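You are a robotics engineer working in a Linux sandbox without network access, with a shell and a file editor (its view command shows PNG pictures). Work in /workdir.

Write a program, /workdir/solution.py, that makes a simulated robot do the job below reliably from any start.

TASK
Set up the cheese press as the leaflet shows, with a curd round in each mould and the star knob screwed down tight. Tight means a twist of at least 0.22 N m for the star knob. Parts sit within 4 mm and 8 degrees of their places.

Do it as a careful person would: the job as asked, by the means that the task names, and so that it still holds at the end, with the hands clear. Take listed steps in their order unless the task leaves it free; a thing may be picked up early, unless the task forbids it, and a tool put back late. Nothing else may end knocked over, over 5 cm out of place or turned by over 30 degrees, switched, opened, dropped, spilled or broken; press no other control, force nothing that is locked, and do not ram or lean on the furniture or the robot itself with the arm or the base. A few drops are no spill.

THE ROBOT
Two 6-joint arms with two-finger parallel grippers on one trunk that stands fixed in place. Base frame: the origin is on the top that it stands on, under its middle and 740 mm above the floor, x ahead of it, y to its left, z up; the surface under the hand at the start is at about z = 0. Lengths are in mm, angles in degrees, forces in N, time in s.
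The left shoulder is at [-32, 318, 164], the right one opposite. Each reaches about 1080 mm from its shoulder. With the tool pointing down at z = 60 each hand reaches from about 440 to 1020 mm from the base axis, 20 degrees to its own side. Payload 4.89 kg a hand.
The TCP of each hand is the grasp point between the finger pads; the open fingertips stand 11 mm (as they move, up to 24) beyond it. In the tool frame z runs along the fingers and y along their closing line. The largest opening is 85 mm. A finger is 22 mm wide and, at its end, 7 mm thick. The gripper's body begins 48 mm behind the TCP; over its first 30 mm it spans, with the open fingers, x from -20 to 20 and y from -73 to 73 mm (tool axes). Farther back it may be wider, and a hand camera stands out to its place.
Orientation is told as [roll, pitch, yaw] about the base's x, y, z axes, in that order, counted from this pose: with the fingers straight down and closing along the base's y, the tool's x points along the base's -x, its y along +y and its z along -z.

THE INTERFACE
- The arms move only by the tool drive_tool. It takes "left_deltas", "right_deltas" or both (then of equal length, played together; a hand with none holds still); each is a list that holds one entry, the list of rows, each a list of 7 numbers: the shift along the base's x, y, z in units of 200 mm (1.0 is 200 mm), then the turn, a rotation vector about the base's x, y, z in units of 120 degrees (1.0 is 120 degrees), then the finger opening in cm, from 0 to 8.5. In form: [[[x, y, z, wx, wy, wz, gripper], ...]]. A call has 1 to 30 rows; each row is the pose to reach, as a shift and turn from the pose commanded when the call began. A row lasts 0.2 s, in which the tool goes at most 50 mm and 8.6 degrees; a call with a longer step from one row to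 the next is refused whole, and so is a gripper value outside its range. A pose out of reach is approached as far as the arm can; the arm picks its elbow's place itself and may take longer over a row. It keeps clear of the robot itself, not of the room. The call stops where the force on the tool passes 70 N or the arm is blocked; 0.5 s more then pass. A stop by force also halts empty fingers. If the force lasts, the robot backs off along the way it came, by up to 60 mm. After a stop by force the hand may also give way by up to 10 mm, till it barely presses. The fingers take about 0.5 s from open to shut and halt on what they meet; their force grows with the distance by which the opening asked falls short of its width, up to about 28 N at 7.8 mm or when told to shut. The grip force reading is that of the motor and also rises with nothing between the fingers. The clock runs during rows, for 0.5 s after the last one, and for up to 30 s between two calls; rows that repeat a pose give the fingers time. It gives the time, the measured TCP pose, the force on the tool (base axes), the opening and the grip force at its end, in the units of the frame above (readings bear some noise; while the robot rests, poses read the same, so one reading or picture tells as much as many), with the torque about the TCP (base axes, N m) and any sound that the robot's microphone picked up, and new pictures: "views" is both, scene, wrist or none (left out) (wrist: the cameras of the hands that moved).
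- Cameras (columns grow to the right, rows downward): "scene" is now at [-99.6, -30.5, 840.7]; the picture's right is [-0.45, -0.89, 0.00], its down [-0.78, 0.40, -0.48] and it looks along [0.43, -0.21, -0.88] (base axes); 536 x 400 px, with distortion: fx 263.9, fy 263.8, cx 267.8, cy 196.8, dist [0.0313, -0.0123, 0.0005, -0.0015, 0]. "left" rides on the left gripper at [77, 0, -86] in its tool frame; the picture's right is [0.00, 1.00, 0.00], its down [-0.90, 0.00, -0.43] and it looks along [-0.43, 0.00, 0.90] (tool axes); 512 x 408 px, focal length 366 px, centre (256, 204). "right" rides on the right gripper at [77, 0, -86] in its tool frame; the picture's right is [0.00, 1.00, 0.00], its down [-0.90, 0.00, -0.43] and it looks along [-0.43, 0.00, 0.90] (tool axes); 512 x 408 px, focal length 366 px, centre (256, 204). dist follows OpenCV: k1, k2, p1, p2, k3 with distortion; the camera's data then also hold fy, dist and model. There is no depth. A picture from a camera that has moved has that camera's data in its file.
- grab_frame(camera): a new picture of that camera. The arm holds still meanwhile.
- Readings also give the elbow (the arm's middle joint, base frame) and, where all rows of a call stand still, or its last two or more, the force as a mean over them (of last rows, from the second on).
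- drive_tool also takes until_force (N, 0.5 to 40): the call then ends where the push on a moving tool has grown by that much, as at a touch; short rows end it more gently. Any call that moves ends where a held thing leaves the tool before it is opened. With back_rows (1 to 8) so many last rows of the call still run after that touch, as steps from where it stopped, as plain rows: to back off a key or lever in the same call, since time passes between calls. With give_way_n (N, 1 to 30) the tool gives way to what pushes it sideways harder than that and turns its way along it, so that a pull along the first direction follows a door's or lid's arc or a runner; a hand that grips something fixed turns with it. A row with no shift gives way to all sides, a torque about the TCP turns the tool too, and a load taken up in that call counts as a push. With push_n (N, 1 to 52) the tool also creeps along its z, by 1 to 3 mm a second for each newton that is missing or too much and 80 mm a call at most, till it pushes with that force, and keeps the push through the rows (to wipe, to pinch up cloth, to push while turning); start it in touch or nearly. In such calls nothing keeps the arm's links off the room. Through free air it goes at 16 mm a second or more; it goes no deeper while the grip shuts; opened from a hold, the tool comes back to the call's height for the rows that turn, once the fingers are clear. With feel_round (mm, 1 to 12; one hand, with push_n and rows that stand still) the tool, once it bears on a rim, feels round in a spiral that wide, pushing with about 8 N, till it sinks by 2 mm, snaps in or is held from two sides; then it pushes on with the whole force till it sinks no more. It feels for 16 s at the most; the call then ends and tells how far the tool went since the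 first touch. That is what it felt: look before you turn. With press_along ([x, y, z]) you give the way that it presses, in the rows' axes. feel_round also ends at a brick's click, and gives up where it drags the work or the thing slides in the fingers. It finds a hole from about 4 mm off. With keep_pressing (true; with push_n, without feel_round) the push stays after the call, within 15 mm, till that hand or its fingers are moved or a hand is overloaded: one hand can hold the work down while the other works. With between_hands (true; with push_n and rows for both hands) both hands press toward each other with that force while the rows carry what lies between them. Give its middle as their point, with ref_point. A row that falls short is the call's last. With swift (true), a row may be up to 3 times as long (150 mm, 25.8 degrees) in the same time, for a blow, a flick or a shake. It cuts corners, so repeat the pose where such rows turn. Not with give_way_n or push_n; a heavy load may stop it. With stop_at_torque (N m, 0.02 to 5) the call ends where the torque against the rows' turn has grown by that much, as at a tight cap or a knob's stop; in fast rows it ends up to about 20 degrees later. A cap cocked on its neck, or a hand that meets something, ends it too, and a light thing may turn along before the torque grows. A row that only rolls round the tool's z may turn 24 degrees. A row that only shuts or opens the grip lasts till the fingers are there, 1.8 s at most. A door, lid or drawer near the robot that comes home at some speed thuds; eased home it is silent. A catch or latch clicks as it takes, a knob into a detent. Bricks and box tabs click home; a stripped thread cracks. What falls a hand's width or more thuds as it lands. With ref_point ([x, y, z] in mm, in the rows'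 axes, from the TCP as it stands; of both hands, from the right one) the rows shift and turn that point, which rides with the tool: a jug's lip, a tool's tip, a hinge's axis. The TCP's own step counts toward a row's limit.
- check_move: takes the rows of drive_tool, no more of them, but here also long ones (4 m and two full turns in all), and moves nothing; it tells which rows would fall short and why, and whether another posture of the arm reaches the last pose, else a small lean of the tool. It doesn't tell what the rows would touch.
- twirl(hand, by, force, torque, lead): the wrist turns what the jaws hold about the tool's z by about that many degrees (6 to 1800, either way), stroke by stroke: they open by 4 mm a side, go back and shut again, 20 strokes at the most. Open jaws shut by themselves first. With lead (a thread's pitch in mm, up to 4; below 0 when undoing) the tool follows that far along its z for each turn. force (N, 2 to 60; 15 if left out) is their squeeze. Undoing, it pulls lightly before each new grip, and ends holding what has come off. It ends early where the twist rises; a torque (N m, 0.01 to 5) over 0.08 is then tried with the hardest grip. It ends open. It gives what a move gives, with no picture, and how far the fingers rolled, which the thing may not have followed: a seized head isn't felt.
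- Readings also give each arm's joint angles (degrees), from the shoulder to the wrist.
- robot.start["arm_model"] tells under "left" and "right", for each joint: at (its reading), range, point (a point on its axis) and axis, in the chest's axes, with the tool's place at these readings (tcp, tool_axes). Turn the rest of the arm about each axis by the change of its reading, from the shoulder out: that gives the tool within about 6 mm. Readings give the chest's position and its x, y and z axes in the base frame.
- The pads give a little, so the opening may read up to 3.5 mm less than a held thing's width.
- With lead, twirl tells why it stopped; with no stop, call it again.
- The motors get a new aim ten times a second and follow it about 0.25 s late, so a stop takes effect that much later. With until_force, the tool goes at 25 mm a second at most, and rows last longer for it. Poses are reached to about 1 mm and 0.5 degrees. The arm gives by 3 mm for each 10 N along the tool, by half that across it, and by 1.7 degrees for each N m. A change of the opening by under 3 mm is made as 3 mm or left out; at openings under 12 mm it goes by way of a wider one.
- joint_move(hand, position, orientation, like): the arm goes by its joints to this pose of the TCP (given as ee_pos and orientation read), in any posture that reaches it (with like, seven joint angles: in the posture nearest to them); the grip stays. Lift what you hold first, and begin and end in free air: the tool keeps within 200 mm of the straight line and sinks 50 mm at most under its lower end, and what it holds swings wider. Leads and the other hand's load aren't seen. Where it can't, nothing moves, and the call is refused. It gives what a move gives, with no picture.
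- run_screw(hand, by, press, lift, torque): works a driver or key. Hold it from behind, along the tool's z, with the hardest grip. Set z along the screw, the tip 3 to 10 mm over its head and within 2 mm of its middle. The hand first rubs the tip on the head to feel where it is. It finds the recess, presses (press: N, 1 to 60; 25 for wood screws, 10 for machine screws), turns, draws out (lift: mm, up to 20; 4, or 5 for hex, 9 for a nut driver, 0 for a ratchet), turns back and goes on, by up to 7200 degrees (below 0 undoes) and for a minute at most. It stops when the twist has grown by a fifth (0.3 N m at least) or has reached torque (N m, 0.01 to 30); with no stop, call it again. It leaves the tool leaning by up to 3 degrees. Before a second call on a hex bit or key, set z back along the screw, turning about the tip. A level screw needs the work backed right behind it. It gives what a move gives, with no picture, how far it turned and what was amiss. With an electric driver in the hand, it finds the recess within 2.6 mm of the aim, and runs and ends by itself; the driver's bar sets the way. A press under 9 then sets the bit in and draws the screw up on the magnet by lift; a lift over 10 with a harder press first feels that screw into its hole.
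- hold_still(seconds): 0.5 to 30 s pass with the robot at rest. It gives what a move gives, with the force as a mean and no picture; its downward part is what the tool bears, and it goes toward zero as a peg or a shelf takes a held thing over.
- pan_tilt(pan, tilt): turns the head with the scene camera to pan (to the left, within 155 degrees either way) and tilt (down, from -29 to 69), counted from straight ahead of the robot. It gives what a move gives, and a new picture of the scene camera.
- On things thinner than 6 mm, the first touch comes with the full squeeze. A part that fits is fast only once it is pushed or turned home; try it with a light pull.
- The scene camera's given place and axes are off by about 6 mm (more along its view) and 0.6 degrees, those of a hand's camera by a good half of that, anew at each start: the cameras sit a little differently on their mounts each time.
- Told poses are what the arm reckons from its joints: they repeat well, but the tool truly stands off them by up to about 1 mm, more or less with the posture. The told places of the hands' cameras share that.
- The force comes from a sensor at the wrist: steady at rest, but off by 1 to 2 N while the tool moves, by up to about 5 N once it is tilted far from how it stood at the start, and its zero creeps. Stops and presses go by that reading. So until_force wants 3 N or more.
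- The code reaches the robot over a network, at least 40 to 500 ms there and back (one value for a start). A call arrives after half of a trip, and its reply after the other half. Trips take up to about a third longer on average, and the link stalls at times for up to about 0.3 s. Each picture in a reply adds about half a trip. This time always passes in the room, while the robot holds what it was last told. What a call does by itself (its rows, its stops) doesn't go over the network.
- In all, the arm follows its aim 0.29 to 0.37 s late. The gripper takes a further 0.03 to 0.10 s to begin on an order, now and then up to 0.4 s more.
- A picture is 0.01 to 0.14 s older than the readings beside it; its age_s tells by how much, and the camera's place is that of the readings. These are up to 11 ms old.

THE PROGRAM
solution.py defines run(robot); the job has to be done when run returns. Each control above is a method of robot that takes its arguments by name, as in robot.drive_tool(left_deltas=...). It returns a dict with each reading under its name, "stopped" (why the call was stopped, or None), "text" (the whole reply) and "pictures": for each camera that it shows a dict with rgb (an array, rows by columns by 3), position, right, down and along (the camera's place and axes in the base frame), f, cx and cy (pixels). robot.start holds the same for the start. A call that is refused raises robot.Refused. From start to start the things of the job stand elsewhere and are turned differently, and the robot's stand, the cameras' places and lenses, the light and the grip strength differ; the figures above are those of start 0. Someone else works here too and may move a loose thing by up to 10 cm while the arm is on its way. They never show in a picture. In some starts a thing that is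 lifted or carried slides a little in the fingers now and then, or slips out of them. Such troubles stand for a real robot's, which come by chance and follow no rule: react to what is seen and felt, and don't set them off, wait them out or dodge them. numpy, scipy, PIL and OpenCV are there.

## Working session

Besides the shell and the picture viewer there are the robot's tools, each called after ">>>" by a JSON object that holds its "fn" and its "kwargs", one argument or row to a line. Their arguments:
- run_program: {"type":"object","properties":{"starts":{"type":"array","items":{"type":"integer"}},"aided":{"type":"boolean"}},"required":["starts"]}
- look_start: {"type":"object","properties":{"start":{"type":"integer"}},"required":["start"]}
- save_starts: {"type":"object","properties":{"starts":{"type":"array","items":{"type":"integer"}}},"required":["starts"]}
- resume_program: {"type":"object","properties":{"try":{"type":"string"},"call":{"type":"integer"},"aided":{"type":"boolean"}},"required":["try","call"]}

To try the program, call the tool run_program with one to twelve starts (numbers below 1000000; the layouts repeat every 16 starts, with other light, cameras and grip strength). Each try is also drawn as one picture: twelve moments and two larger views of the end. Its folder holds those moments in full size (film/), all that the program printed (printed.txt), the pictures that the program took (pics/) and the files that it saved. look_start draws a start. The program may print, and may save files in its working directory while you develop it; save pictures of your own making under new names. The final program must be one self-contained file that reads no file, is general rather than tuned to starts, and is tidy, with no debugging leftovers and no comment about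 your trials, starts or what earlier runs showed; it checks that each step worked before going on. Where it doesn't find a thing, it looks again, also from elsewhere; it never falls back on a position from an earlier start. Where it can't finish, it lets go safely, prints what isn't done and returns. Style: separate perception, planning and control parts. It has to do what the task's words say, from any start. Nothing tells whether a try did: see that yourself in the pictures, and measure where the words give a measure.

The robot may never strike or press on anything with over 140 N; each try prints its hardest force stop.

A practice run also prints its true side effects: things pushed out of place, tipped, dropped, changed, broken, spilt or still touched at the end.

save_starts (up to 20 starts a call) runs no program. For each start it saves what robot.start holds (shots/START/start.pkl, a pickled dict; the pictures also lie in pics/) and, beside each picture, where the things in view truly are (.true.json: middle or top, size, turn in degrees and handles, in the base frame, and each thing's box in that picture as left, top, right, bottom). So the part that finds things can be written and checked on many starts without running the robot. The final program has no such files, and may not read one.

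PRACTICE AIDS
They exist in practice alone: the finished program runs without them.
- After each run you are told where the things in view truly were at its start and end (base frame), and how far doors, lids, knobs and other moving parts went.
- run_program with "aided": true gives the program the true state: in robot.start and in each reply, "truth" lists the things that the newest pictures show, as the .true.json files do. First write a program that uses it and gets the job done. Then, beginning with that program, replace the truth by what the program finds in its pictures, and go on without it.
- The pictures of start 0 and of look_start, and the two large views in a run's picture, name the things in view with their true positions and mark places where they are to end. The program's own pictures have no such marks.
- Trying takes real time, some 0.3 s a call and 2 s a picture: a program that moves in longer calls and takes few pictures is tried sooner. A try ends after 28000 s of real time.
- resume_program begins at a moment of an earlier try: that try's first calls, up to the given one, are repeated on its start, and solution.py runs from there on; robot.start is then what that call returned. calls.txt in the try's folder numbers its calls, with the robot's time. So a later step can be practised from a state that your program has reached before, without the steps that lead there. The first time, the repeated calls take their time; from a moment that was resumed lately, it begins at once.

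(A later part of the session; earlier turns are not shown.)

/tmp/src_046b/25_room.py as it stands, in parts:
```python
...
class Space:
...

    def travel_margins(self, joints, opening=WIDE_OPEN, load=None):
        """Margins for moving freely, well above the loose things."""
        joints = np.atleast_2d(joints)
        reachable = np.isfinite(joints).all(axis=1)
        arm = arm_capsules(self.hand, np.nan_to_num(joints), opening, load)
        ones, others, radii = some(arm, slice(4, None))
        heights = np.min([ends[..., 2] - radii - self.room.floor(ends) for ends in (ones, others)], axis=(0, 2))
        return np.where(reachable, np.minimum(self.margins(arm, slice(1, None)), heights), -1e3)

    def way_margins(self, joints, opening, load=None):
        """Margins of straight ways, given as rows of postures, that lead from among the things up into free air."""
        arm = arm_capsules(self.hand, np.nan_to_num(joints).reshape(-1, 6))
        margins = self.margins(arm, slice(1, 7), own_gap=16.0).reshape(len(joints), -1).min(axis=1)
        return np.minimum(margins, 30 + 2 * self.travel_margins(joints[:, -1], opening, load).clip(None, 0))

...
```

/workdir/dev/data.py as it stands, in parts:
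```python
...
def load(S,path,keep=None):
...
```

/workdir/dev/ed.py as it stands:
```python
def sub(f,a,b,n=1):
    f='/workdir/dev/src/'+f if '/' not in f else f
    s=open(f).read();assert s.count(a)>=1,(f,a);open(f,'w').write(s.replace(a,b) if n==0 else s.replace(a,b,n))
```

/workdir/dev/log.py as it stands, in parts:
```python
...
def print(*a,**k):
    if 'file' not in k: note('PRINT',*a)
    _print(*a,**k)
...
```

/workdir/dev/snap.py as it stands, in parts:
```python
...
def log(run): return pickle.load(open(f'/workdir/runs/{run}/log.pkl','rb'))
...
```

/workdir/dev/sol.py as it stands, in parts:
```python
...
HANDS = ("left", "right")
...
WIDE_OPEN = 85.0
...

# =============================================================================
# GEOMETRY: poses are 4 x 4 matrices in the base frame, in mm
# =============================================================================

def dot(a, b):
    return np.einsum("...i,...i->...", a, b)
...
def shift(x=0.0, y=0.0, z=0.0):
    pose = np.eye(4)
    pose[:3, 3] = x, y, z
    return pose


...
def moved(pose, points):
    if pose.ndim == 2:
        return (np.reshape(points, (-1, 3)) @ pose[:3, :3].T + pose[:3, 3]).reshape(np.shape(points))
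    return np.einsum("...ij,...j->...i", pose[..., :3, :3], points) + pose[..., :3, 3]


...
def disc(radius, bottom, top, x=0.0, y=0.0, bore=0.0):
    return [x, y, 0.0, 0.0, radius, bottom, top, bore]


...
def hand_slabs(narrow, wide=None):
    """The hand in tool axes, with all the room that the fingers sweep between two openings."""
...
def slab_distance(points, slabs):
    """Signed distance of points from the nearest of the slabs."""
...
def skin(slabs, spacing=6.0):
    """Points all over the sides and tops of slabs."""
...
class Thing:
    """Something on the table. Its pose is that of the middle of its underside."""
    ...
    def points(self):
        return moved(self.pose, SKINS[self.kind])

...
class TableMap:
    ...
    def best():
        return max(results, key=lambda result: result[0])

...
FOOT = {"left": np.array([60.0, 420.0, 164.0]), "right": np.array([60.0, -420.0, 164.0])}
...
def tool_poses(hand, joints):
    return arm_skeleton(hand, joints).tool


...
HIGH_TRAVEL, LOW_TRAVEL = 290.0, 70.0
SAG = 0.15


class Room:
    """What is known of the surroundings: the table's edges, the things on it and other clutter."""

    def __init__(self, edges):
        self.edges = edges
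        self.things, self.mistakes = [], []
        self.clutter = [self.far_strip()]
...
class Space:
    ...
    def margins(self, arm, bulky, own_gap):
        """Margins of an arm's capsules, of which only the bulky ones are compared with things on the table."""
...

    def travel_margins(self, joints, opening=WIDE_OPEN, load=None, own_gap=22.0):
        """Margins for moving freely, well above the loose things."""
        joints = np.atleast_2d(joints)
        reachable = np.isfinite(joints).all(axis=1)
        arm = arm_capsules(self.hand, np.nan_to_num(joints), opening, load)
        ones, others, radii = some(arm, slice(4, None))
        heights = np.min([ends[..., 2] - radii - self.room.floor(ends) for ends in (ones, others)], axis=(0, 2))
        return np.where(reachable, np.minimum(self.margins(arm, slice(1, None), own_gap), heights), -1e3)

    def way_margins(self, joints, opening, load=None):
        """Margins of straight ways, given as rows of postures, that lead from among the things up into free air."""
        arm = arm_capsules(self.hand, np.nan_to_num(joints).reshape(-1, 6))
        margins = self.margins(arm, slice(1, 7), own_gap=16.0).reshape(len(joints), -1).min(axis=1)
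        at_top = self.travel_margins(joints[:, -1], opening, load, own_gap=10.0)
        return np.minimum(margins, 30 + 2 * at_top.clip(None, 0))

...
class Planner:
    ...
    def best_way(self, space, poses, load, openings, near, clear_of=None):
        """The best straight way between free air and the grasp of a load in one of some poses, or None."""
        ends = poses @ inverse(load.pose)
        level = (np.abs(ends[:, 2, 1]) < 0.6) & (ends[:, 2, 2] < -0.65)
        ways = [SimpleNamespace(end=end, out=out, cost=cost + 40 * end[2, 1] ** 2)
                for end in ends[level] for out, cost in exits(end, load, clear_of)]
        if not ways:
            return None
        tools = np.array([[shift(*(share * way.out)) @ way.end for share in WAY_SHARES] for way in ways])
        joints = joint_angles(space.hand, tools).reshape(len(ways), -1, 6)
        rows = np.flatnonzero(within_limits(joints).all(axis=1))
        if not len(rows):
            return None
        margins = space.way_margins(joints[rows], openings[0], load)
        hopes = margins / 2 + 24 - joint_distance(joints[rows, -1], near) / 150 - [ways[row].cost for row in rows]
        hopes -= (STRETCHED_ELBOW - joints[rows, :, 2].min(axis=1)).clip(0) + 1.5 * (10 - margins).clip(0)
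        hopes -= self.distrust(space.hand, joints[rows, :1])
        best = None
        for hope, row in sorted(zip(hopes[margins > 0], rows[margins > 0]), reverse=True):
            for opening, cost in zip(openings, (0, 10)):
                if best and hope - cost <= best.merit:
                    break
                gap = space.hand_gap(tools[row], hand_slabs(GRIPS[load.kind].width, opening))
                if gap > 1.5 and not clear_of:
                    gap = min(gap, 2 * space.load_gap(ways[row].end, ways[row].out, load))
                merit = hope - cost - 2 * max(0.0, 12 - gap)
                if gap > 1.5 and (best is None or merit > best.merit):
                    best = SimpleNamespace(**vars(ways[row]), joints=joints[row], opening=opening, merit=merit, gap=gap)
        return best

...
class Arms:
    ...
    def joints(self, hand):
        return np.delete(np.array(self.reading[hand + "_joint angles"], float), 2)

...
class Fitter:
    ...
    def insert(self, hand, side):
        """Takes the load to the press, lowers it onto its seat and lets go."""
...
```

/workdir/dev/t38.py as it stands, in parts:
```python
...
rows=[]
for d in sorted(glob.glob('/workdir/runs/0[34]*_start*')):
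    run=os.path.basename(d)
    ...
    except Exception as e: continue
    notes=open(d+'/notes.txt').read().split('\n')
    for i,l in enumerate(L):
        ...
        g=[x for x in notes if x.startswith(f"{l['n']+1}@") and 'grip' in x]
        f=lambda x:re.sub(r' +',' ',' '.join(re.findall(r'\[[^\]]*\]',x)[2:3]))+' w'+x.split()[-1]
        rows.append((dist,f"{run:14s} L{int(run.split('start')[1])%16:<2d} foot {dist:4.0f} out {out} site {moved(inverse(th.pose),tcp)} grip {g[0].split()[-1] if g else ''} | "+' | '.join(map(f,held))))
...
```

```bash
cd /workdir/dev; export OMP_NUM_THREADS=1 OPENBLAS_NUM_THREADS=1; cat snap.py; cat > t39.py <<'E'
import sys,glob,os,re;sys.path.insert(0,'/workdir/dev')
import snap,numpy as np,sol as S
from sol import *
np.set_printoptions(precision=0,suppress=True,linewidth=200)
for run in '047_start71 048_start87 043_start55 046_start68 043_start52 043_start54 047_start77 041_start45 048_start102 047_start76 044_start60 041_start47'.split():
    L=snap.log(run)
    for i,l in enumerate(L):
        if l['tag']!='take': continue
        hand=list(l['picture'])[0]
        tcp=np.array(l['reading'][hand+'_ee_pos'])
        th=min((S.Thing(k,p) for k,p in l['things'] if k in S.GRIPS),key=lambda t:np.linalg.norm(t.points()-tcp,axis=1).min())
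        if th.kind!='pan' or i+1>=len(L) or not L[i+1]['load']: continue
        nx=L[i+1];out=np.array(nx['reading'][hand+'_ee_pos'])-tcp
        pts=th.points()+out
        fh=min(HANDS,key=lambda h:np.linalg.norm(pts[:,:2]-FOOT[h][:2],axis=1).min())
        d=np.linalg.norm(pts[:,:2]-FOOT[fh][:2],axis=1);k=d.argmin()
        j=np.array(nx['reading'][fh+'_joint angles'])
        j6=snap.joints(nx['reading'],fh) if hasattr(snap,'joints') and False else None
        v=pts[k,:2]-FOOT[fh][:2]
        print(run,hand,'foot',fh,'d',round(d[k]),'bearing',round(np.degrees(np.arctan2(v[1],v[0]))),'pt on pan',moved(inverse(shift(*out)@th.pose),pts[k]),'site',moved(inverse(th.pose),tcp),'joints',j,'out',out)
E
python3 t39.py
```

```text
import pickle,numpy as np
def room_of(S,d):
    r=S.Room(d['edges']);r.things=[S.Thing(k,p) for k,p in d['things']];r.clutter=d['clutter'] if isinstance(d['clutter'],list) else [d['clutter']];r.bare_cells=d['bare'];r.travel_height=d['height'];return r
def snaps(run): return pickle.load(open(f'/workdir/runs/{run}/snaps.pkl','rb'))
def log(run): return pickle.load(open(f'/workdir/runs/{run}/log.pkl','rb'))
def joints(l,h): return np.delete(np.array(l['reading'][h+'_joint angles'],float),2)
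047_start71 left foot right d 92 bearing 98 pt on pan [-100.  -46.    0.] site [ 32. -45.  30.] joints [-112.   -5.    0.   40.   35.   90.  120.] out [  0.   1. 123.]
048_start87 left foot right d 90 bearing 97 pt on pan [-100.  -46.    0.] site [ 32. -44.  31.] joints [-112.   -5.    0.   40.   35.   90. -120.] out [  2.  -0. 122.]
043_start55 left foot right d 94 bearing 99 pt on pan [-100.  -46.   20.] site [ 32. -45.  30.] joints [-128.   -5.    0.   40.   35.   90.  120.] out [ -0.   1. 122.]
046_start68 left foot right d 96 bearing 103 pt on pan [-100.  -46.    0.] site [ 32. -45.  31.] joints [-144.   -5.    0.   40.   35.   90.  120.] out [  1.   0. 122.]
043_start52 left foot right d 96 bearing 103 pt on pan [-100.  -46.   20.] site [ 32. -45.  30.] joints [-144.   -5.    0.   40.   35.   90.  120.] out [  1.   0. 123.]
043_start54 left foot right d 80 bearing 109 pt on pan [-100.  -46.   19.] site [-32.  44.  31.] joints [-144.   -5.    0.   41.   36.   90.  120.] out [ 69.  55. 122.]
043_start54 left foot right d 97 bearing 124 pt on pan [-65. -46.  -0.] site [36. 44. 32.] joints [-144.   -5.    0.   41.   36.   90.  120.] out [  1.   1. 123.]
047_start77 left foot right d 106 bearing 126 pt on pan [-100.  -46.    0.] site [ 32. -44.  31.] joints [-144.   -5.    0.   40.   35.   90.  120.] out [  0.   0. 122.]
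041_start45 left foot right d 108 bearing 127 pt on pan [-100.  -46.    0.] site [ 32. -45.  29.] joints [-144.   -5.    0.   40.   35.   90.  120.] out [  0.   0. 124.]
048_start102 left foot right d 77 bearing 131 pt on pan [-41. -46.   0.] site [32. 45. 31.] joints [-144.   -5.    0.   40.   35.   90.  120.] out [ -0.   0. 122.]
048_start102 left foot right d 106 bearing 123 pt on pan [-47. -46.   0.] site [32. 45. 30.] joints [-144.   -5.    0.   40.   35.   90.  120.] out [  1.   0. 122.]
047_start76 left foot right d 75 bearing 105 pt on pan [-100.   46.   19.] site [-32. -44.  30.] joints [-160.  -22.    0.   62.   40.   90.  120.] out [  0.   0. 124.]
047_start76 left foot right d 111 bearing 106 pt on pan [-100.   46.   19.] site [-32. -45.  30.] joints [-160.  -22.    0.   62.   40.   90.  120.] out [ -0.   1. 122.]
044_start60 left foot right d 157 bearing 117 pt on pan [-100.   46.   20.] site [-32. -44.  31.] joints [-112.   -5.    0.   40.   35.   90. -120.] out [-53.  69. 122.]
041_start47 left foot right d 113 bearing 129 pt on pan [-100.  -46.   -0.] site [-32.  45.  32.] joints [-112.   -5.    0.   40.   35.   90.  120.] out [  0.   0. 122.]
```

```bash
cd /workdir/dev; export OMP_NUM_THREADS=1 OPENBLAS_NUM_THREADS=1; cat > t40.py <<'E'
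import sys,glob,os,re;sys.path.insert(0,'/workdir/dev')
import snap,numpy as np,sol as S
from sol import *
np.set_printoptions(precision=0,suppress=True,linewidth=200)
H=skin(hand_slabs(40),8.0)
rows=[];rows2=[]
for d in sorted(glob.glob('/workdir/runs/04*_start*')):
    run=os.path.basename(d)
    if not os.path.exists(d+'/log.pkl'): continue
    try: L=snap.log(run)
    except Exception: continue
    for l in L:
        for hand in l['picture']:
            if hand not in HANDS: continue
            T=tool_poses(hand,snap.joints(l,hand))[0]
            for name,P,R in (('hand',moved(T,H),rows),)+((('load '+l['load'][0],Thing(l['load'][0],T@l['load'][1]).points(),rows2),) if l['load'] and isinstance(l['load'],tuple) else ()):
                P=P[(P[:,2]>58)&(P[:,2]<230)]
                if not len(P): continue
                for fh in HANDS:
                    dd=np.linalg.norm(P[:,:2]-FOOT[fh][:2],axis=1);k=dd.argmin()
                    if dd[k]<135: R.append((dd[k],f"{run} L{int(run.split('start')[1])%16} {l['n']} {l['tag']} {hand} {name} foot {fh} d {dd[k]:.0f} at {P[k]}"))
for R in (rows,rows2):
    for _,r in sorted(R)[:25]: print(r)
    print()
print(L[20]['load'], [l['load'] for l in L if l['load']][:1])
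E
python3 t40.py; cat log.py
```

```text
046_start67 L3 229 reach left hand foot right d 82 at [  88. -342.  219.]
046_start67 L3 235 reach left hand foot right d 83 at [  88. -341.  220.]
044_start57 L9 188 take left hand foot right d 84 at [ 142. -440.  145.]
043_start51 L3 250 reach left hand foot right d 85 at [  87. -339.  171.]
043_start51 L3 256 reach left hand foot right d 86 at [  88. -339.  171.]
048_start73 L9 172 take left hand foot right d 86 at [ 144. -438.  145.]
041_start41 L9 170 take left hand foot right d 86 at [ 143. -442.  145.]
048_start78 L14 180 take left hand foot right d 90 at [ 148. -405.  119.]
041_start46 L14 171 take left hand foot right d 91 at [ 149. -405.  118.]
048_start94 L14 179 take left hand foot right d 92 at [ 150. -404.  120.]
044_start62 L14 184 take left hand foot right d 92 at [ 152. -407.  119.]
044_start62 L14 181 reach left hand foot right d 94 at [ 153. -408.  204.]
048_start78 L14 187 check_load left hand foot right d 94 at [ 154. -410.  207.]
046_start70 L6 236 take left hand foot right d 94 at [ 154. -431.  133.]
046_start70 L6 233 reach left hand foot right d 95 at [ 154. -433.  177.]
044_start62 L14 191 check_load left hand foot right d 95 at [ 154. -410.  205.]
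047_start86 L6 85 reach left hand foot right d 95 at [  36. -328.  224.]
047_start86 L6 88 take left hand foot right d 95 at [  36. -328.   78.]
047_start86 L6 240 check_load left hand foot right d 95 at [ 129. -485.  209.]
048_start94 L14 176 reach left hand foot right d 95 at [ 154. -406.  204.]
046_start70 L6 239 check_load left hand foot right d 95 at [ 155. -431.  224.]
047_start86 L6 91 check_load left hand foot right d 95 at [  35. -328.  199.]
047_start75 L11 173 reach left hand foot right d 95 at [ 155. -427.  227.]
041_start46 L14 178 check_load left hand foot right d 95 at [ 155. -410.  205.]
046_start67 L3 241 reach left hand foot right d 95 at [  79. -327.  177.]


{} [{'left': ('pan', array([[ -1.,   0.,  -0., -31.],
       [  0.,   1.,   0.,  45.],
       [  0.,   0.,  -1.,  30.],
       [  0.,   0.,   0.,   1.]]))}]
import pickle,time,traceback,sys
np.set_printoptions(precision=1,suppress=True,linewidth=220)
LOG=[];STATE={}
def note(*a):
    with open('notes.txt','a') as f: print(STATE.get('t'),*[round(float(x),2) if isinstance(x,(float,np.floating)) else x for x in a],file=f)
_call=Arms.call
def _logged_call(self,control,**arguments):
    STATE['n']=STATE.get('n',0)+1
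    o=_call(self,control,**arguments);STATE['t']=f"{STATE['n']}@{o['time_s']:.0f}"
    fr=[f.name for f in traceback.extract_stack()[:-1]]
    if control in('grab_frame','pan_tilt'):
        cam=arguments.get('camera','scene');job=STATE.get('job');room=getattr(job,'room',None);mover=getattr(job,'mover',None)
        tag=[f for f in fr if f not in('look','look_round','<listcomp>')][-1]
        LOG.append(dict(tag=tag,n=STATE['n'],mount=self.optics[cam].mount,reading={k:o[k] for k in o if k not in('pictures','text','arm_model')},
            picture={cam:dict(o['pictures'][cam],rgb=cv2.imencode('.png',o['pictures'][cam]['rgb'])[1])},
            things=[(t.kind,t.pose.copy()) for t in room.things] if room else [],load={h:(l.kind,l.pose.copy()) for h,l in mover.load.items() if l} if mover else {}))
    elif control!='drive_tool': h=arguments.get('hand','right');note('   ',control,arguments,o[h+'_ee_pos'],o[h+'_orientation'],[l for l in o['text'].split('\n') if l and not l.startswith(('time_s','left_','right_','chest','head','truth'))])
    else:
        h='left' if 'left_deltas' in arguments else 'right';opt={k:v for k,v in arguments.items() if 'deltas' not in k}
        if opt or o['stopped'] or 'grip' in fr[-3:] or o.get('sound'):
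            note('      ',fr[-2],opt,'z',o[h+'_ee_pos'][2],'F',o[h+'_wrist_force'],'T',o[h+'_wrist_torque'],'w',o[h+'_grip_width'],o[h+'_grasp_force'],o['stopped'] or '',o.get('sound') or '')
        extra=[l for l in o['text'].split('\n') if l and not l.startswith(('time_s','left_','right_','chest','head','truth')) and 'joints allow' not in l and 'hardest press' not in l]
        if extra and (not o['stopped'] or 'feel_round' in opt): note('      text:',extra)
    return o
Arms.call=_logged_call
_init=Job.__init__
def _job_init(self,robot): STATE['job']=self;_init(self,robot)
Job.__init__=_job_init
_step=Job.step
def _job_step(self,kind,*a,**k):
    r=self.room;p=self.press
    STATE.setdefault('snaps',{})[STATE['n']]=dict(edges=r.edges,things=[(t.kind,t.pose.copy()) for t in r.things],clutter=list(r.clutter),bare=r.bare_cells,height=r.travel_height,
        parts={k:r.things.index(t) for k,t in p.parts.items()},opening=dict(self.arms.opening),
        optics={c:(o.camera_in_tool,vars(o.lens),o.mount,list(o.tables)) for c,o in self.arms.optics.items()})
    note('STEP',kind)
    return _step(self,kind,*a,**k)
Job.step=_job_step
_do=Job.do
def _job_do(self):
    try: _do(self)
    except Trouble: raise
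    except Exception: note(traceback.format_exc());print('CRASH');raise
Job.do=_job_do
_print=print
def print(*a,**k):
    if 'file' not in k: note('PRINT',*a)
    _print(*a,**k)
_run=run
def run(robot):
    try: _run(robot)
    except Exception: note(traceback.format_exc());raise
    finally: pickle.dump(LOG,open('log.pkl','wb'));pickle.dump(STATE.get('snaps'),open('snaps.pkl','wb'))
```

```bash
cd /workdir/dev; export OMP_NUM_THREADS=1 OPENBLAS_NUM_THREADS=1; cat > t41.py <<'E'
import sys,glob,os,re;sys.path.insert(0,'/workdir/dev')
import snap,numpy as np,sol as S
from sol import *
np.set_printoptions(precision=0,suppress=True,linewidth=200)
rows=[]
for d in sorted(glob.glob('/workdir/runs/0[34]*_start*')):
    run=os.path.basename(d)
    if not os.path.exists(d+'/log.pkl') or int(run[:3])<37: continue
    try: L=snap.log(run)
    except Exception as e: continue
    notes=open(d+'/notes.txt').read().split('\n')
    for i,l in enumerate(L):
        if l['tag']!='take': continue
        hand=list(l['picture'])[0]
        tcp=np.array(l['reading'][hand+'_ee_pos'])
        th=min((S.Thing(k,p) for k,p in l['things'] if k in S.GRIPS),key=lambda t:np.linalg.norm(t.points()-tcp,axis=1).min())
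        if th.kind=='pan' or i+1>=len(L) or not L[i+1]['load']: continue
        nx=L[i+1];out=np.array(nx['reading'][hand+'_ee_pos'])-tcp
        P=(th.points()+np.linspace(0,1,12)[:,None,None]*out).reshape(-1,3);P=P[P[:,2]>58]
        if not len(P): continue
        dd=np.min([np.linalg.norm(P[:,:2]-FOOT[h][:2],axis=1) for h in HANDS],0);dist=dd.min()
        if dist>118: continue
        held=[x for x in notes if ' held [' in x and x.split('@')[0].isdigit() and int(x.split('@')[0])>l['n']][:1]
        f=lambda x:re.sub(r' +',' ',' '.join(re.findall(r'\[[^\]]*\]',x)[1:3]))+' w'+x.split()[-1]
        rows.append((dist,f"{run:14s} L{int(run.split('start')[1])%16:<2d} {th.kind} foot {dist:4.0f} at {P[dd.argmin()]} out {out} | "+' | '.join(map(f,held))))
for _,r in sorted(rows): print(r)
E
python3 t41.py | cut -c1-200
```

```text
048_start73    L9  curd foot  112 at [ 171. -431.  128.] out [-2.  3. 86.] | [-0.5 -0.4 0.2] [ 0. 0. -0.] w43.6
044_start57    L9  curd foot  113 at [ 173. -434.   65.] out [ 3.  7. 86.] | [-0.4 0.3 1.8] [ 0.1 0.4 -0. ] w43.2
041_start41    L9  curd foot  114 at [ 173. -434.   65.] out [ 2.  7. 87.] | [-0.4 1.6 0.1] [ 0. 0. -0.] w43.5
046_start67    L3  bar foot  116 at [ 159. -359.  111.] out [-0.  0. 94.] | [-0.3 -1. 0.1] [-0.1 0. -0.2] w33.9
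037_start35    L3  bar foot  117 at [ 159. -358.   59.] out [ 0.  0. 94.] | [-0.8 -0.2 0.1] [-0.1 -0. -0.2] w33.9
043_start51    L3  bar foot  118 at [ 159. -357.   60.] out [ 0.  1. 94.] | [-0.5 0.5 0.1] [-0. -0. -0.2] w34.0
```

```bash
cd /workdir/dev; export OMP_NUM_THREADS=1 OPENBLAS_NUM_THREADS=1; python3 - <<'E'
from ed import sub
sub('src/25_room.py','''SAG = 0.15
''','''SAG = 0.15
FOOT_COLLARS = np.array([disc(104, 58, 230, *foot[:2]) for foot in FOOT.values()])


def may_snag(tool, out, load):
    """Whether a load on a straight way out passes so near to an arm's foot that it may catch there."""
    points = moved(tool, load.points()[::2]) + np.linspace(0.0, 1.0, 12)[:, None, None] * out
    return slab_distance(points, FOOT_COLLARS).min() < 0
''')
sub('src/25_room.py','''# =============================================================================



HIGH_TRAVEL''','''# =============================================================================

HIGH_TRAVEL''')
sub('src/30_grasp.py','''            for opening, cost in zip(openings, (0, 10)):
                if best and hope - cost <= best.merit:
                    break
''','''            if best and hope <= best.merit:
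                break
            hope -= 60 * may_snag(ways[row].end, ways[row].out, load)
            for opening, cost in zip(openings, (0, 10)):
                if best and hope - cost <= best.merit:
                    break
''')
E
python3 build.py -o sol.py; python3 t9.py 4 6 7 12 13 15 1 11 3 9
```

```text
4 6s pan:R-15c9/33[30;20;49] mou:L[30;9;66] mou:L[30;9;62] cur:R[30;20;71] cur:R[12;20;57] fol:R[30;20;71] fol:R[30;16;67] bar:Lc0[7;8;54] spr:L[30;5;58] was:R[18;9;65] kno:R[3;18;53]
6 7s pan:Lc25/86[30;27;38] mou:L[30;9;66] mou:L[25;9;59] cur:R[30;20;65] cur:R[7;20;59] fol:R[30;20;69] fol:L[30;16;54] bar:Lc0[30;8;64] spr:R[30;5;54] was:R[17;9;65] kno:L[16;18;72]
7 6s pan:R-15c9/33[30;20;49] mou:L[30;9;66] mou:L[30;9;62] cur:R[30;20;71] cur:L[30;20;68] fol:L[30;19;73] fol:R[30;16;70] bar:Lc0[4s;8;39] spr:R[30;5;55] was:L[30;9;68] kno:R[30;18;65]
12 4s pan:Lc0/86[30;7;45] mou:L[30;9;66] mou:L[30;9;59] cur:R[12;20;71] cur:R[12;20;69] fol:R[13;20;72] fol:L[30;16;71] bar:Lc0[22;8;65] spr:L[19;5;59] was:L/65[30;9;48] kno:R[30;18;69]
13 6s pan:Lc0[30;7;61] mou:L[30;9;67] mou:L[28;9;63] cur:R[12;20;68] cur:R[8;20;57] fol:L[30;16;72] fol:R[30;20;71] bar:Lc0[30;8;63] spr:R15[30;5;41] was:L-15[30;9;51] kno:R[7;18;61]
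15 6s pan:Lc0[30;7;62] mou:L[30;9;67] mou:L[30;9;63] cur:L[30;14;73] cur:R[30;20;69] fol:L[30;16;73] fol:R[30;20;70] bar:Lc0[13;8;65] spr:L[14;5;57] was:L-15[30;9;53] kno:R[27;18;70]
1 7s pan:Lc0[30;7;62] mou:L[30;9;67] mou:L[30;9;63] cur:R[7;20;51] cur:R[6;20;45] fol:R[30;20;70] fol:R[30;16;69] bar:Lc0[24;8;63] spr:L[30;5;58] was:L[30;9;66] kno:R[30;18;53]
11 5s pan:Rc0[30;7;55] mou:L[30;9;65] mou:L[30;9;63] cur:L[30;20;61] cur:L[30;12;55] fol:L[30;20;71] fol:L[30;16;58] bar:Lc0[30;8;64] spr:L[17;5;58] was:L[8;9;58] kno:R[23;17;63]
3 5s pan:Lc0/86[12;7;53] mou:L[30;9;68] mou:L[30;9;65] cur:R[30;20;71] cur:R[30;20;64] fol:L[30;19;72] fol:R[30;16;67] bar:Lc24[30;12;27] spr:R-45.0[3;5;10] was:R[13;9;66] kno:R[30;18;70]
9 6s pan:Lc0[30;7;61] mou:L[30;9;66] mou:L[30;9;61] cur:R[30;20;71] cur:L-15[8;12;48] fol:L[30;16;74] fol:L[30;19;73] bar:Lc0[30;8;62] spr:R[30;5;52] was:L[30;9;67] kno:R[14;18;71]
```

```bash
cd /workdir/dev; export OMP_NUM_THREADS=1 OPENBLAS_NUM_THREADS=1; python3 t9.py 0 2 5 8 10 14 > /tmp/a.txt; python3 - <<'E'
from ed import sub
sub('src/25_room.py','''self.travel_margins(joints[:, -1], opening, load, own_gap=10.0)''','''self.travel_margins(joints[:, -1], opening, load)''')
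sub('src/25_room.py','''    def travel_margins(self, joints, opening=WIDE_OPEN, load=None, own_gap=22.0):''','''    def travel_margins(self, joints, opening=WIDE_OPEN, load=None):''')
sub('src/25_room.py','''self.margins(arm, slice(1, None), own_gap), heights''','''self.margins(arm, slice(1, None), own_gap=22.0), heights''')
E
python3 build.py -o sol.py; cat /tmp/a.txt; python3 t9.py 0 2 5 8 10 14 4 6 7 12 13 15 1 11 3 9; grep -n "own_gap" src/*; ./n.sh 047_start86 "STEP pan" 200 | head -40
```

```text
0 7s pan:Lc0/86[30;7;52] mou:L[20;9;66] mou:L[30;9;63] cur:R[30;20;69] cur:R[12;20;65] fol:L[30;16;73] fol:R[30;20;70] bar:Lc0[30;8;63] spr:L[22;5;58] was:R15[12;9;39] kno:R15[2;30;8]>L[30;18;73]
2 5s pan:Lc0[30;7;59] mou:L[30;9;67] mou:L[30;9;65] cur:R[30;20;70] cur:R15[30;20;49] fol:L[30;19;72] fol:R[30;16;70] bar:Lc0[30;8;62] spr:R[12;5;56] was:R15[13;9;47] kno:R[13;18;59]
5 6s pan:Lc0[30;7;58] mou:L[30;9;67] mou:R-15/25[22;17;48] cur:L[27;20;71] cur:R[30;20;67] fol:R[30;20;71] fol:R[30;20;70] bar:Lc0[29;8;59] spr:L[24;5;59] was:L[13;9;68] kno:R[8;18;63]
8 7s pan:Lc0[12;7;60] mou:L[30;9;65] mou:R[30;9;58] cur:L[12;20;72] cur:L[22;12;71] fol:L[30;20;72] fol:L-15/24[10;21;55] bar:Lc0[30;8;64] spr:L[18;5;58] was:R[30;9;65] kno:L[27;18;68]
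10 8s pan:Rc0[30;7;56] mou:L[30;9;67] mou:L[30;9;64] cur:R[30;20;71] cur:L[9;20;63] fol:L[20;20;73] fol:R[30;20;63] bar:Lc0[18;8;66] spr:L-30/49[11;5;31] was:R[21;9;64] kno:L[24;18;64]
14 7s pan:Lc0[30;7;58] mou:L[30;9;63] mou:R[30;9;60] cur:R[30;20;62] cur:L-15[7;12;43] fol:L[30;20;72] fol:R[30;20;71] bar:Lc0[30;8;64] spr:R-45.0[6;5;17] was:L[12;9;64] kno:R[30;18;67]
0 7s pan:Lc0/86[30;7;52] mou:L[20;9;66] mou:L[30;9;63] cur:R[30;20;69] cur:R[12;20;65] fol:L[30;16;73] fol:R[30;20;70] bar:Lc0[30;8;63] spr:L[22;5;58] was:R15[12;9;39] kno:R15[2;30;8]>L[30;18;73]
2 5s pan:Lc0[30;7;59] mou:L[30;9;67] mou:L[30;9;65] cur:R[30;20;70] cur:R15[30;20;49] fol:L[30;19;72] fol:R[30;16;70] bar:Lc0[30;8;62] spr:R[12;5;56] was:R15[13;9;47] kno:R[13;18;59]
5 4s pan:Lc0[30;7;58] mou:L[30;9;67] mou:R-15/25[22;17;48] cur:L[27;20;71] cur:R[30;20;67] fol:R[30;20;71] fol:R[30;20;70] bar:Lc0[29;8;59] spr:L[24;5;59] was:L[13;9;68] kno:R[8;18;63]
8 5s pan:Lc0[12;7;60] mou:L[30;9;65] mou:R[30;9;58] cur:L[12;20;72] cur:L[22;12;71] fol:L[30;20;72] fol:L-15/24[10;21;55] bar:Lc0[30;8;64] spr:L[18;5;58] was:R[30;9;65] kno:L[27;18;68]
10 8s pan:Rc0[30;7;56] mou:L[30;9;67] mou:L[30;9;64] cur:R[30;20;71] cur:L[9;20;63] fol:L[20;20;73] fol:R[30;20;63] bar:Lc0[18;8;66] spr:L-30/49[11;5;31] was:R[21;9;64] kno:L[24;18;64]
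14 7s pan:Lc0[30;7;58] mou:L[30;9;63] mou:R[30;9;60] cur:R[30;20;62] cur:L-15[7;12;43] fol:L[30;20;72] fol:R[30;20;71] bar:Lc0[30;8;64] spr:R-45.0[6;5;17] was:L[12;9;64] kno:R[30;18;67]
4 6s pan:L15c17/45[30;20;47] mou:L[30;9;66] mou:L[30;9;62] cur:R[30;20;71] cur:R[12;20;57] fol:R[30;20;71] fol:R[30;16;67] bar:Lc0[7;8;54] spr:L[30;5;58] was:R[18;9;65] kno:R[3;18;53]
6 7s pan:Lc25/86[30;27;38] mou:L[30;9;66] mou:L[25;9;59] cur:R[30;20;65] cur:R[7;20;59] fol:R[30;20;69] fol:L[30;16;54] bar:Lc0[30;8;64] spr:R[30;5;54] was:R[17;9;65] kno:L[16;18;72]
7 6s pan:L15c17/45[30;20;45] mou:L[30;9;66] mou:L[30;9;62] cur:R[30;20;71] cur:L[30;20;68] fol:L[30;19;73] fol:R[30;16;70] bar:Lc0[4s;8;39] spr:R[30;5;55] was:L[30;9;68] kno:R[30;18;65]
12 6s pan:Lc0/86[30;7;45] mou:L[30;9;66] mou:L[30;9;59] cur:R[12;20;71] cur:R[12;20;69] fol:R[13;20;72] fol:L[30;16;71] bar:Lc0[22;8;65] spr:L[19;5;59] was:L/65[30;9;48] kno:R[30;18;69]
13 7s pan:Lc0[30;7;61] mou:L[30;9;67] mou:L[28;9;63] cur:R[12;20;68] cur:R[8;20;57] fol:L[30;16;72] fol:R[30;20;71] bar:Lc0[30;8;63] spr:R15[30;5;41] was:L-15[30;9;51] kno:R[7;18;61]
15 6s pan:Lc0[30;7;62] mou:L[30;9;67] mou:L[30;9;63] cur:L[30;14;73] cur:R[30;20;69] fol:L[30;16;73] fol:R[30;20;70] bar:Lc0[13;8;65] spr:L[14;5;57] was:L-15[30;9;53] kno:R[27;18;70]
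1 8s pan:Lc0[30;7;62] mou:L[30;9;67] mou:L[30;9;63] cur:R[7;20;51] cur:R[6;20;45] fol:R[30;20;70] fol:R[30;16;69] bar:Lc0[24;8;63] spr:L[30;5;58] was:L[30;9;66] kno:R[30;18;53]
11 6s pan:Rc0[30;7;55] mou:L[30;9;65] mou:L[30;9;63] cur:L[30;20;61] cur:L[30;12;55] fol:L[30;20;71] fol:L[30;16;58] bar:Lc0[30;8;64] spr:L[17;5;58] was:L[8;9;58] kno:R[23;17;63]
3 6s pan:Lc0/86[12;7;53] mou:L[30;9;68] mou:L[30;9;65] cur:R[30;20;71] cur:R[30;20;64] fol:L[30;19;72] fol:R[30;16;67] bar:Lc24[30;12;27] spr:R-45.0[3;5;10] was:R[13;9;66] kno:R[30;18;70]
9 6s pan:Lc0[30;7;61] mou:L[30;9;66] mou:L[30;9;61] cur:R[30;20;71] cur:L-15[8;12;48] fol:L[30;16;74] fol:L[30;19;73] bar:Lc0[30;8;62] spr:R[30;5;52] was:L[30;9;67] kno:R[14;18;71]
src/25_room.py:72:    def margins(self, arm, bulky, own_gap):
src/25_room.py:74:        margins = [body_gaps(self.hand, arm) - own_gap, capsule_gaps(some(arm, slice(2, None)), MAST_CAPSULES) - 14,
src/25_room.py:90:        return np.where(reachable, np.minimum(self.margins(arm, slice(1, None), own_gap=22.0), heights), -1e3)
src/25_room.py:95:        margins = self.margins(arm, slice(1, 7), own_gap=16.0).reshape(len(joints), -1).min(axis=1)
75@221 STEP pan
75@221 plan pan left 0 0 30 56
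77@226 locate pan [[0.92, 0.92]]
77@226 hover pan 2.5 [12.7 -300.9 -0.2] 0.0
79@233 PRINT Setback: the hand was stopped on its way to the pan.
80@235 plan pan left 0 0 30 51
83@242 locate pan [[0.11, 0.11], [1.05, 0.88]]
83@242 hover pan 95.1 [3.3 -207.9 0.3] 0.0
83@242 plan pan left 0 0 26 56
85@244 locate pan [[0.88, 0.88]]
85@244 hover pan 0.6 [3.1 -208.3 0.5] 0.0
88@251 down 0.83 [-0.4 -0.4 1. ]
89@253 grip {} z 30.4 F [0.6, -0.3, -0.6] T [0.16, 0.04, -0.04] w 3.2 18.1 
91@255 held [0.81, 0.7, 0.83, 0.73] 6 0.83 [0.8 1. -0. ] [0.1 0. -0.7] 2.8
93@259 held [0.54, 0.47, 0.77, 0.68] 6 0.77 [-0.5 -1.6 0. ] [0.1 -0. 0.2] 2.8
93@259 guide base 0.85 [0.7 -0.3 -0. ]
96@264 held [0.78, 0.67, 0.73, 0.67] 6 0.78 [-0.2 -0.2 -0. ] [0. -0. 0.1] 2.8
98@268 lowered 147.0 0.1
99@274 lowered 10.0 0.3
100@277 lowered 0.0 1.0
101@279 grip {} z 56.0 F [0.8, -0.2, -0.8] T [0.03, 0.13, 0.02] w 8.0 0.3 
103@282 placed 1 0.89 [0.4 0.8 -0. ] [-0.2 -0.2 -0.4] [1.0]
103@282 STEP mould
103@282 plan mould left 0 1 30 64
105@287 locate mould [[0.93, 0.93]]
105@287 hover mould 3.2 [321.7 -46.9 -0.1] 0.1
108@293 down 0.75 [-0.1 -0.1 0.7]
109@295 grip {} z 51.8 F [0.4, 0.3, -0.1] T [-0.05, 0.07, 0.01] w 57.5 21.8 
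111@297 held [0.73, 0.66, 0.74, 0.64] 6 0.74 [-0.3 -0.3 -0.1] [-0. -0.1 0. ] 57.5
113@302 held [0.47, 0.38, 0.74, 0.63] 6 0.74 [-0.1 1.7 -0.1] [0. -0.1 0. ] 57.5
113@302 guide pan 0.89 [0. -0.2 0.2]
117@312 held [0.76, 0.66, 0.76, 0.63] 6 0.76 [-0.2 -0.1 -0.1] [0. -0.1 0. ] 57.5
119@316 lowered 0.0 0.6
120@317 lowered 0.0 0.5
121@318 grip {} z 80.8 F [0.2, -0.6, 0.3] T [0.08, 0.05, 0.01] w 67.2 0.1 
123@321 placed 1 0.93 [0.1 0.4 -0.1] [0. 0. 0.] [0.92]
123@321 STEP mould
123@321 plan mould left 0 -1 25 57
125@324 locate mould [[0.92, 0.92]]
125@324 hover mould 2.5 [84. -79.4 0.3] 0.0
```

```bash
cd /workdir; grep -n "^7[5-9]@\|^8[0-3]@" runs/047_start86/notes.txt | cut -c1-260; ls runs/047_start86; grep -n "call\|^7[5-9]\|^8[0-3]" runs/047_start86/calls.txt | head -12 | cut -c1-200
```

```text
5:75@221 STEP pan
6:75@221 plan pan left 0 0 30 56
7:77@226 locate pan [[0.92, 0.92]]
8:77@226 hover pan 2.5 [  12.7 -300.9   -0.2] 0.0
9:79@233        feel {'until_force': 5.0} z 42.8 F [0.4, -0.6, -1.0] T [0.07, 0.08, 0.0] w 7.2 0.0 stopped in row 25 (left hand): the force on the tool changed by as much as was asked; the commanded pose now lies on the row's line, as far along as the tool got
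10:79@233 PRINT Setback: the hand was stopped on its way to the pan.
11:80@235 plan pan left 0 0 30 51
12:83@242 locate pan [[0.11, 0.11], [1.05, 0.88]]
13:83@242 hover pan 95.1 [   3.3 -207.9    0.3] 0.0
14:83@242 plan pan left 0 0 26 56
calls.txt
film
film.png
log.pkl
notes.txt
pics
printed.txt
snaps.pkl
solution.py
75:75 220.9 s grab_frame
76:76 225.8 s drive_tool
77:77 226.0 s grab_frame
78:78 227.2 s drive_tool
79:79 232.8 s drive_tool
80:80 235.0 s drive_tool
81:81 240.5 s drive_tool
82:82 242.0 s drive_tool
83:83 242.2 s grab_frame
```

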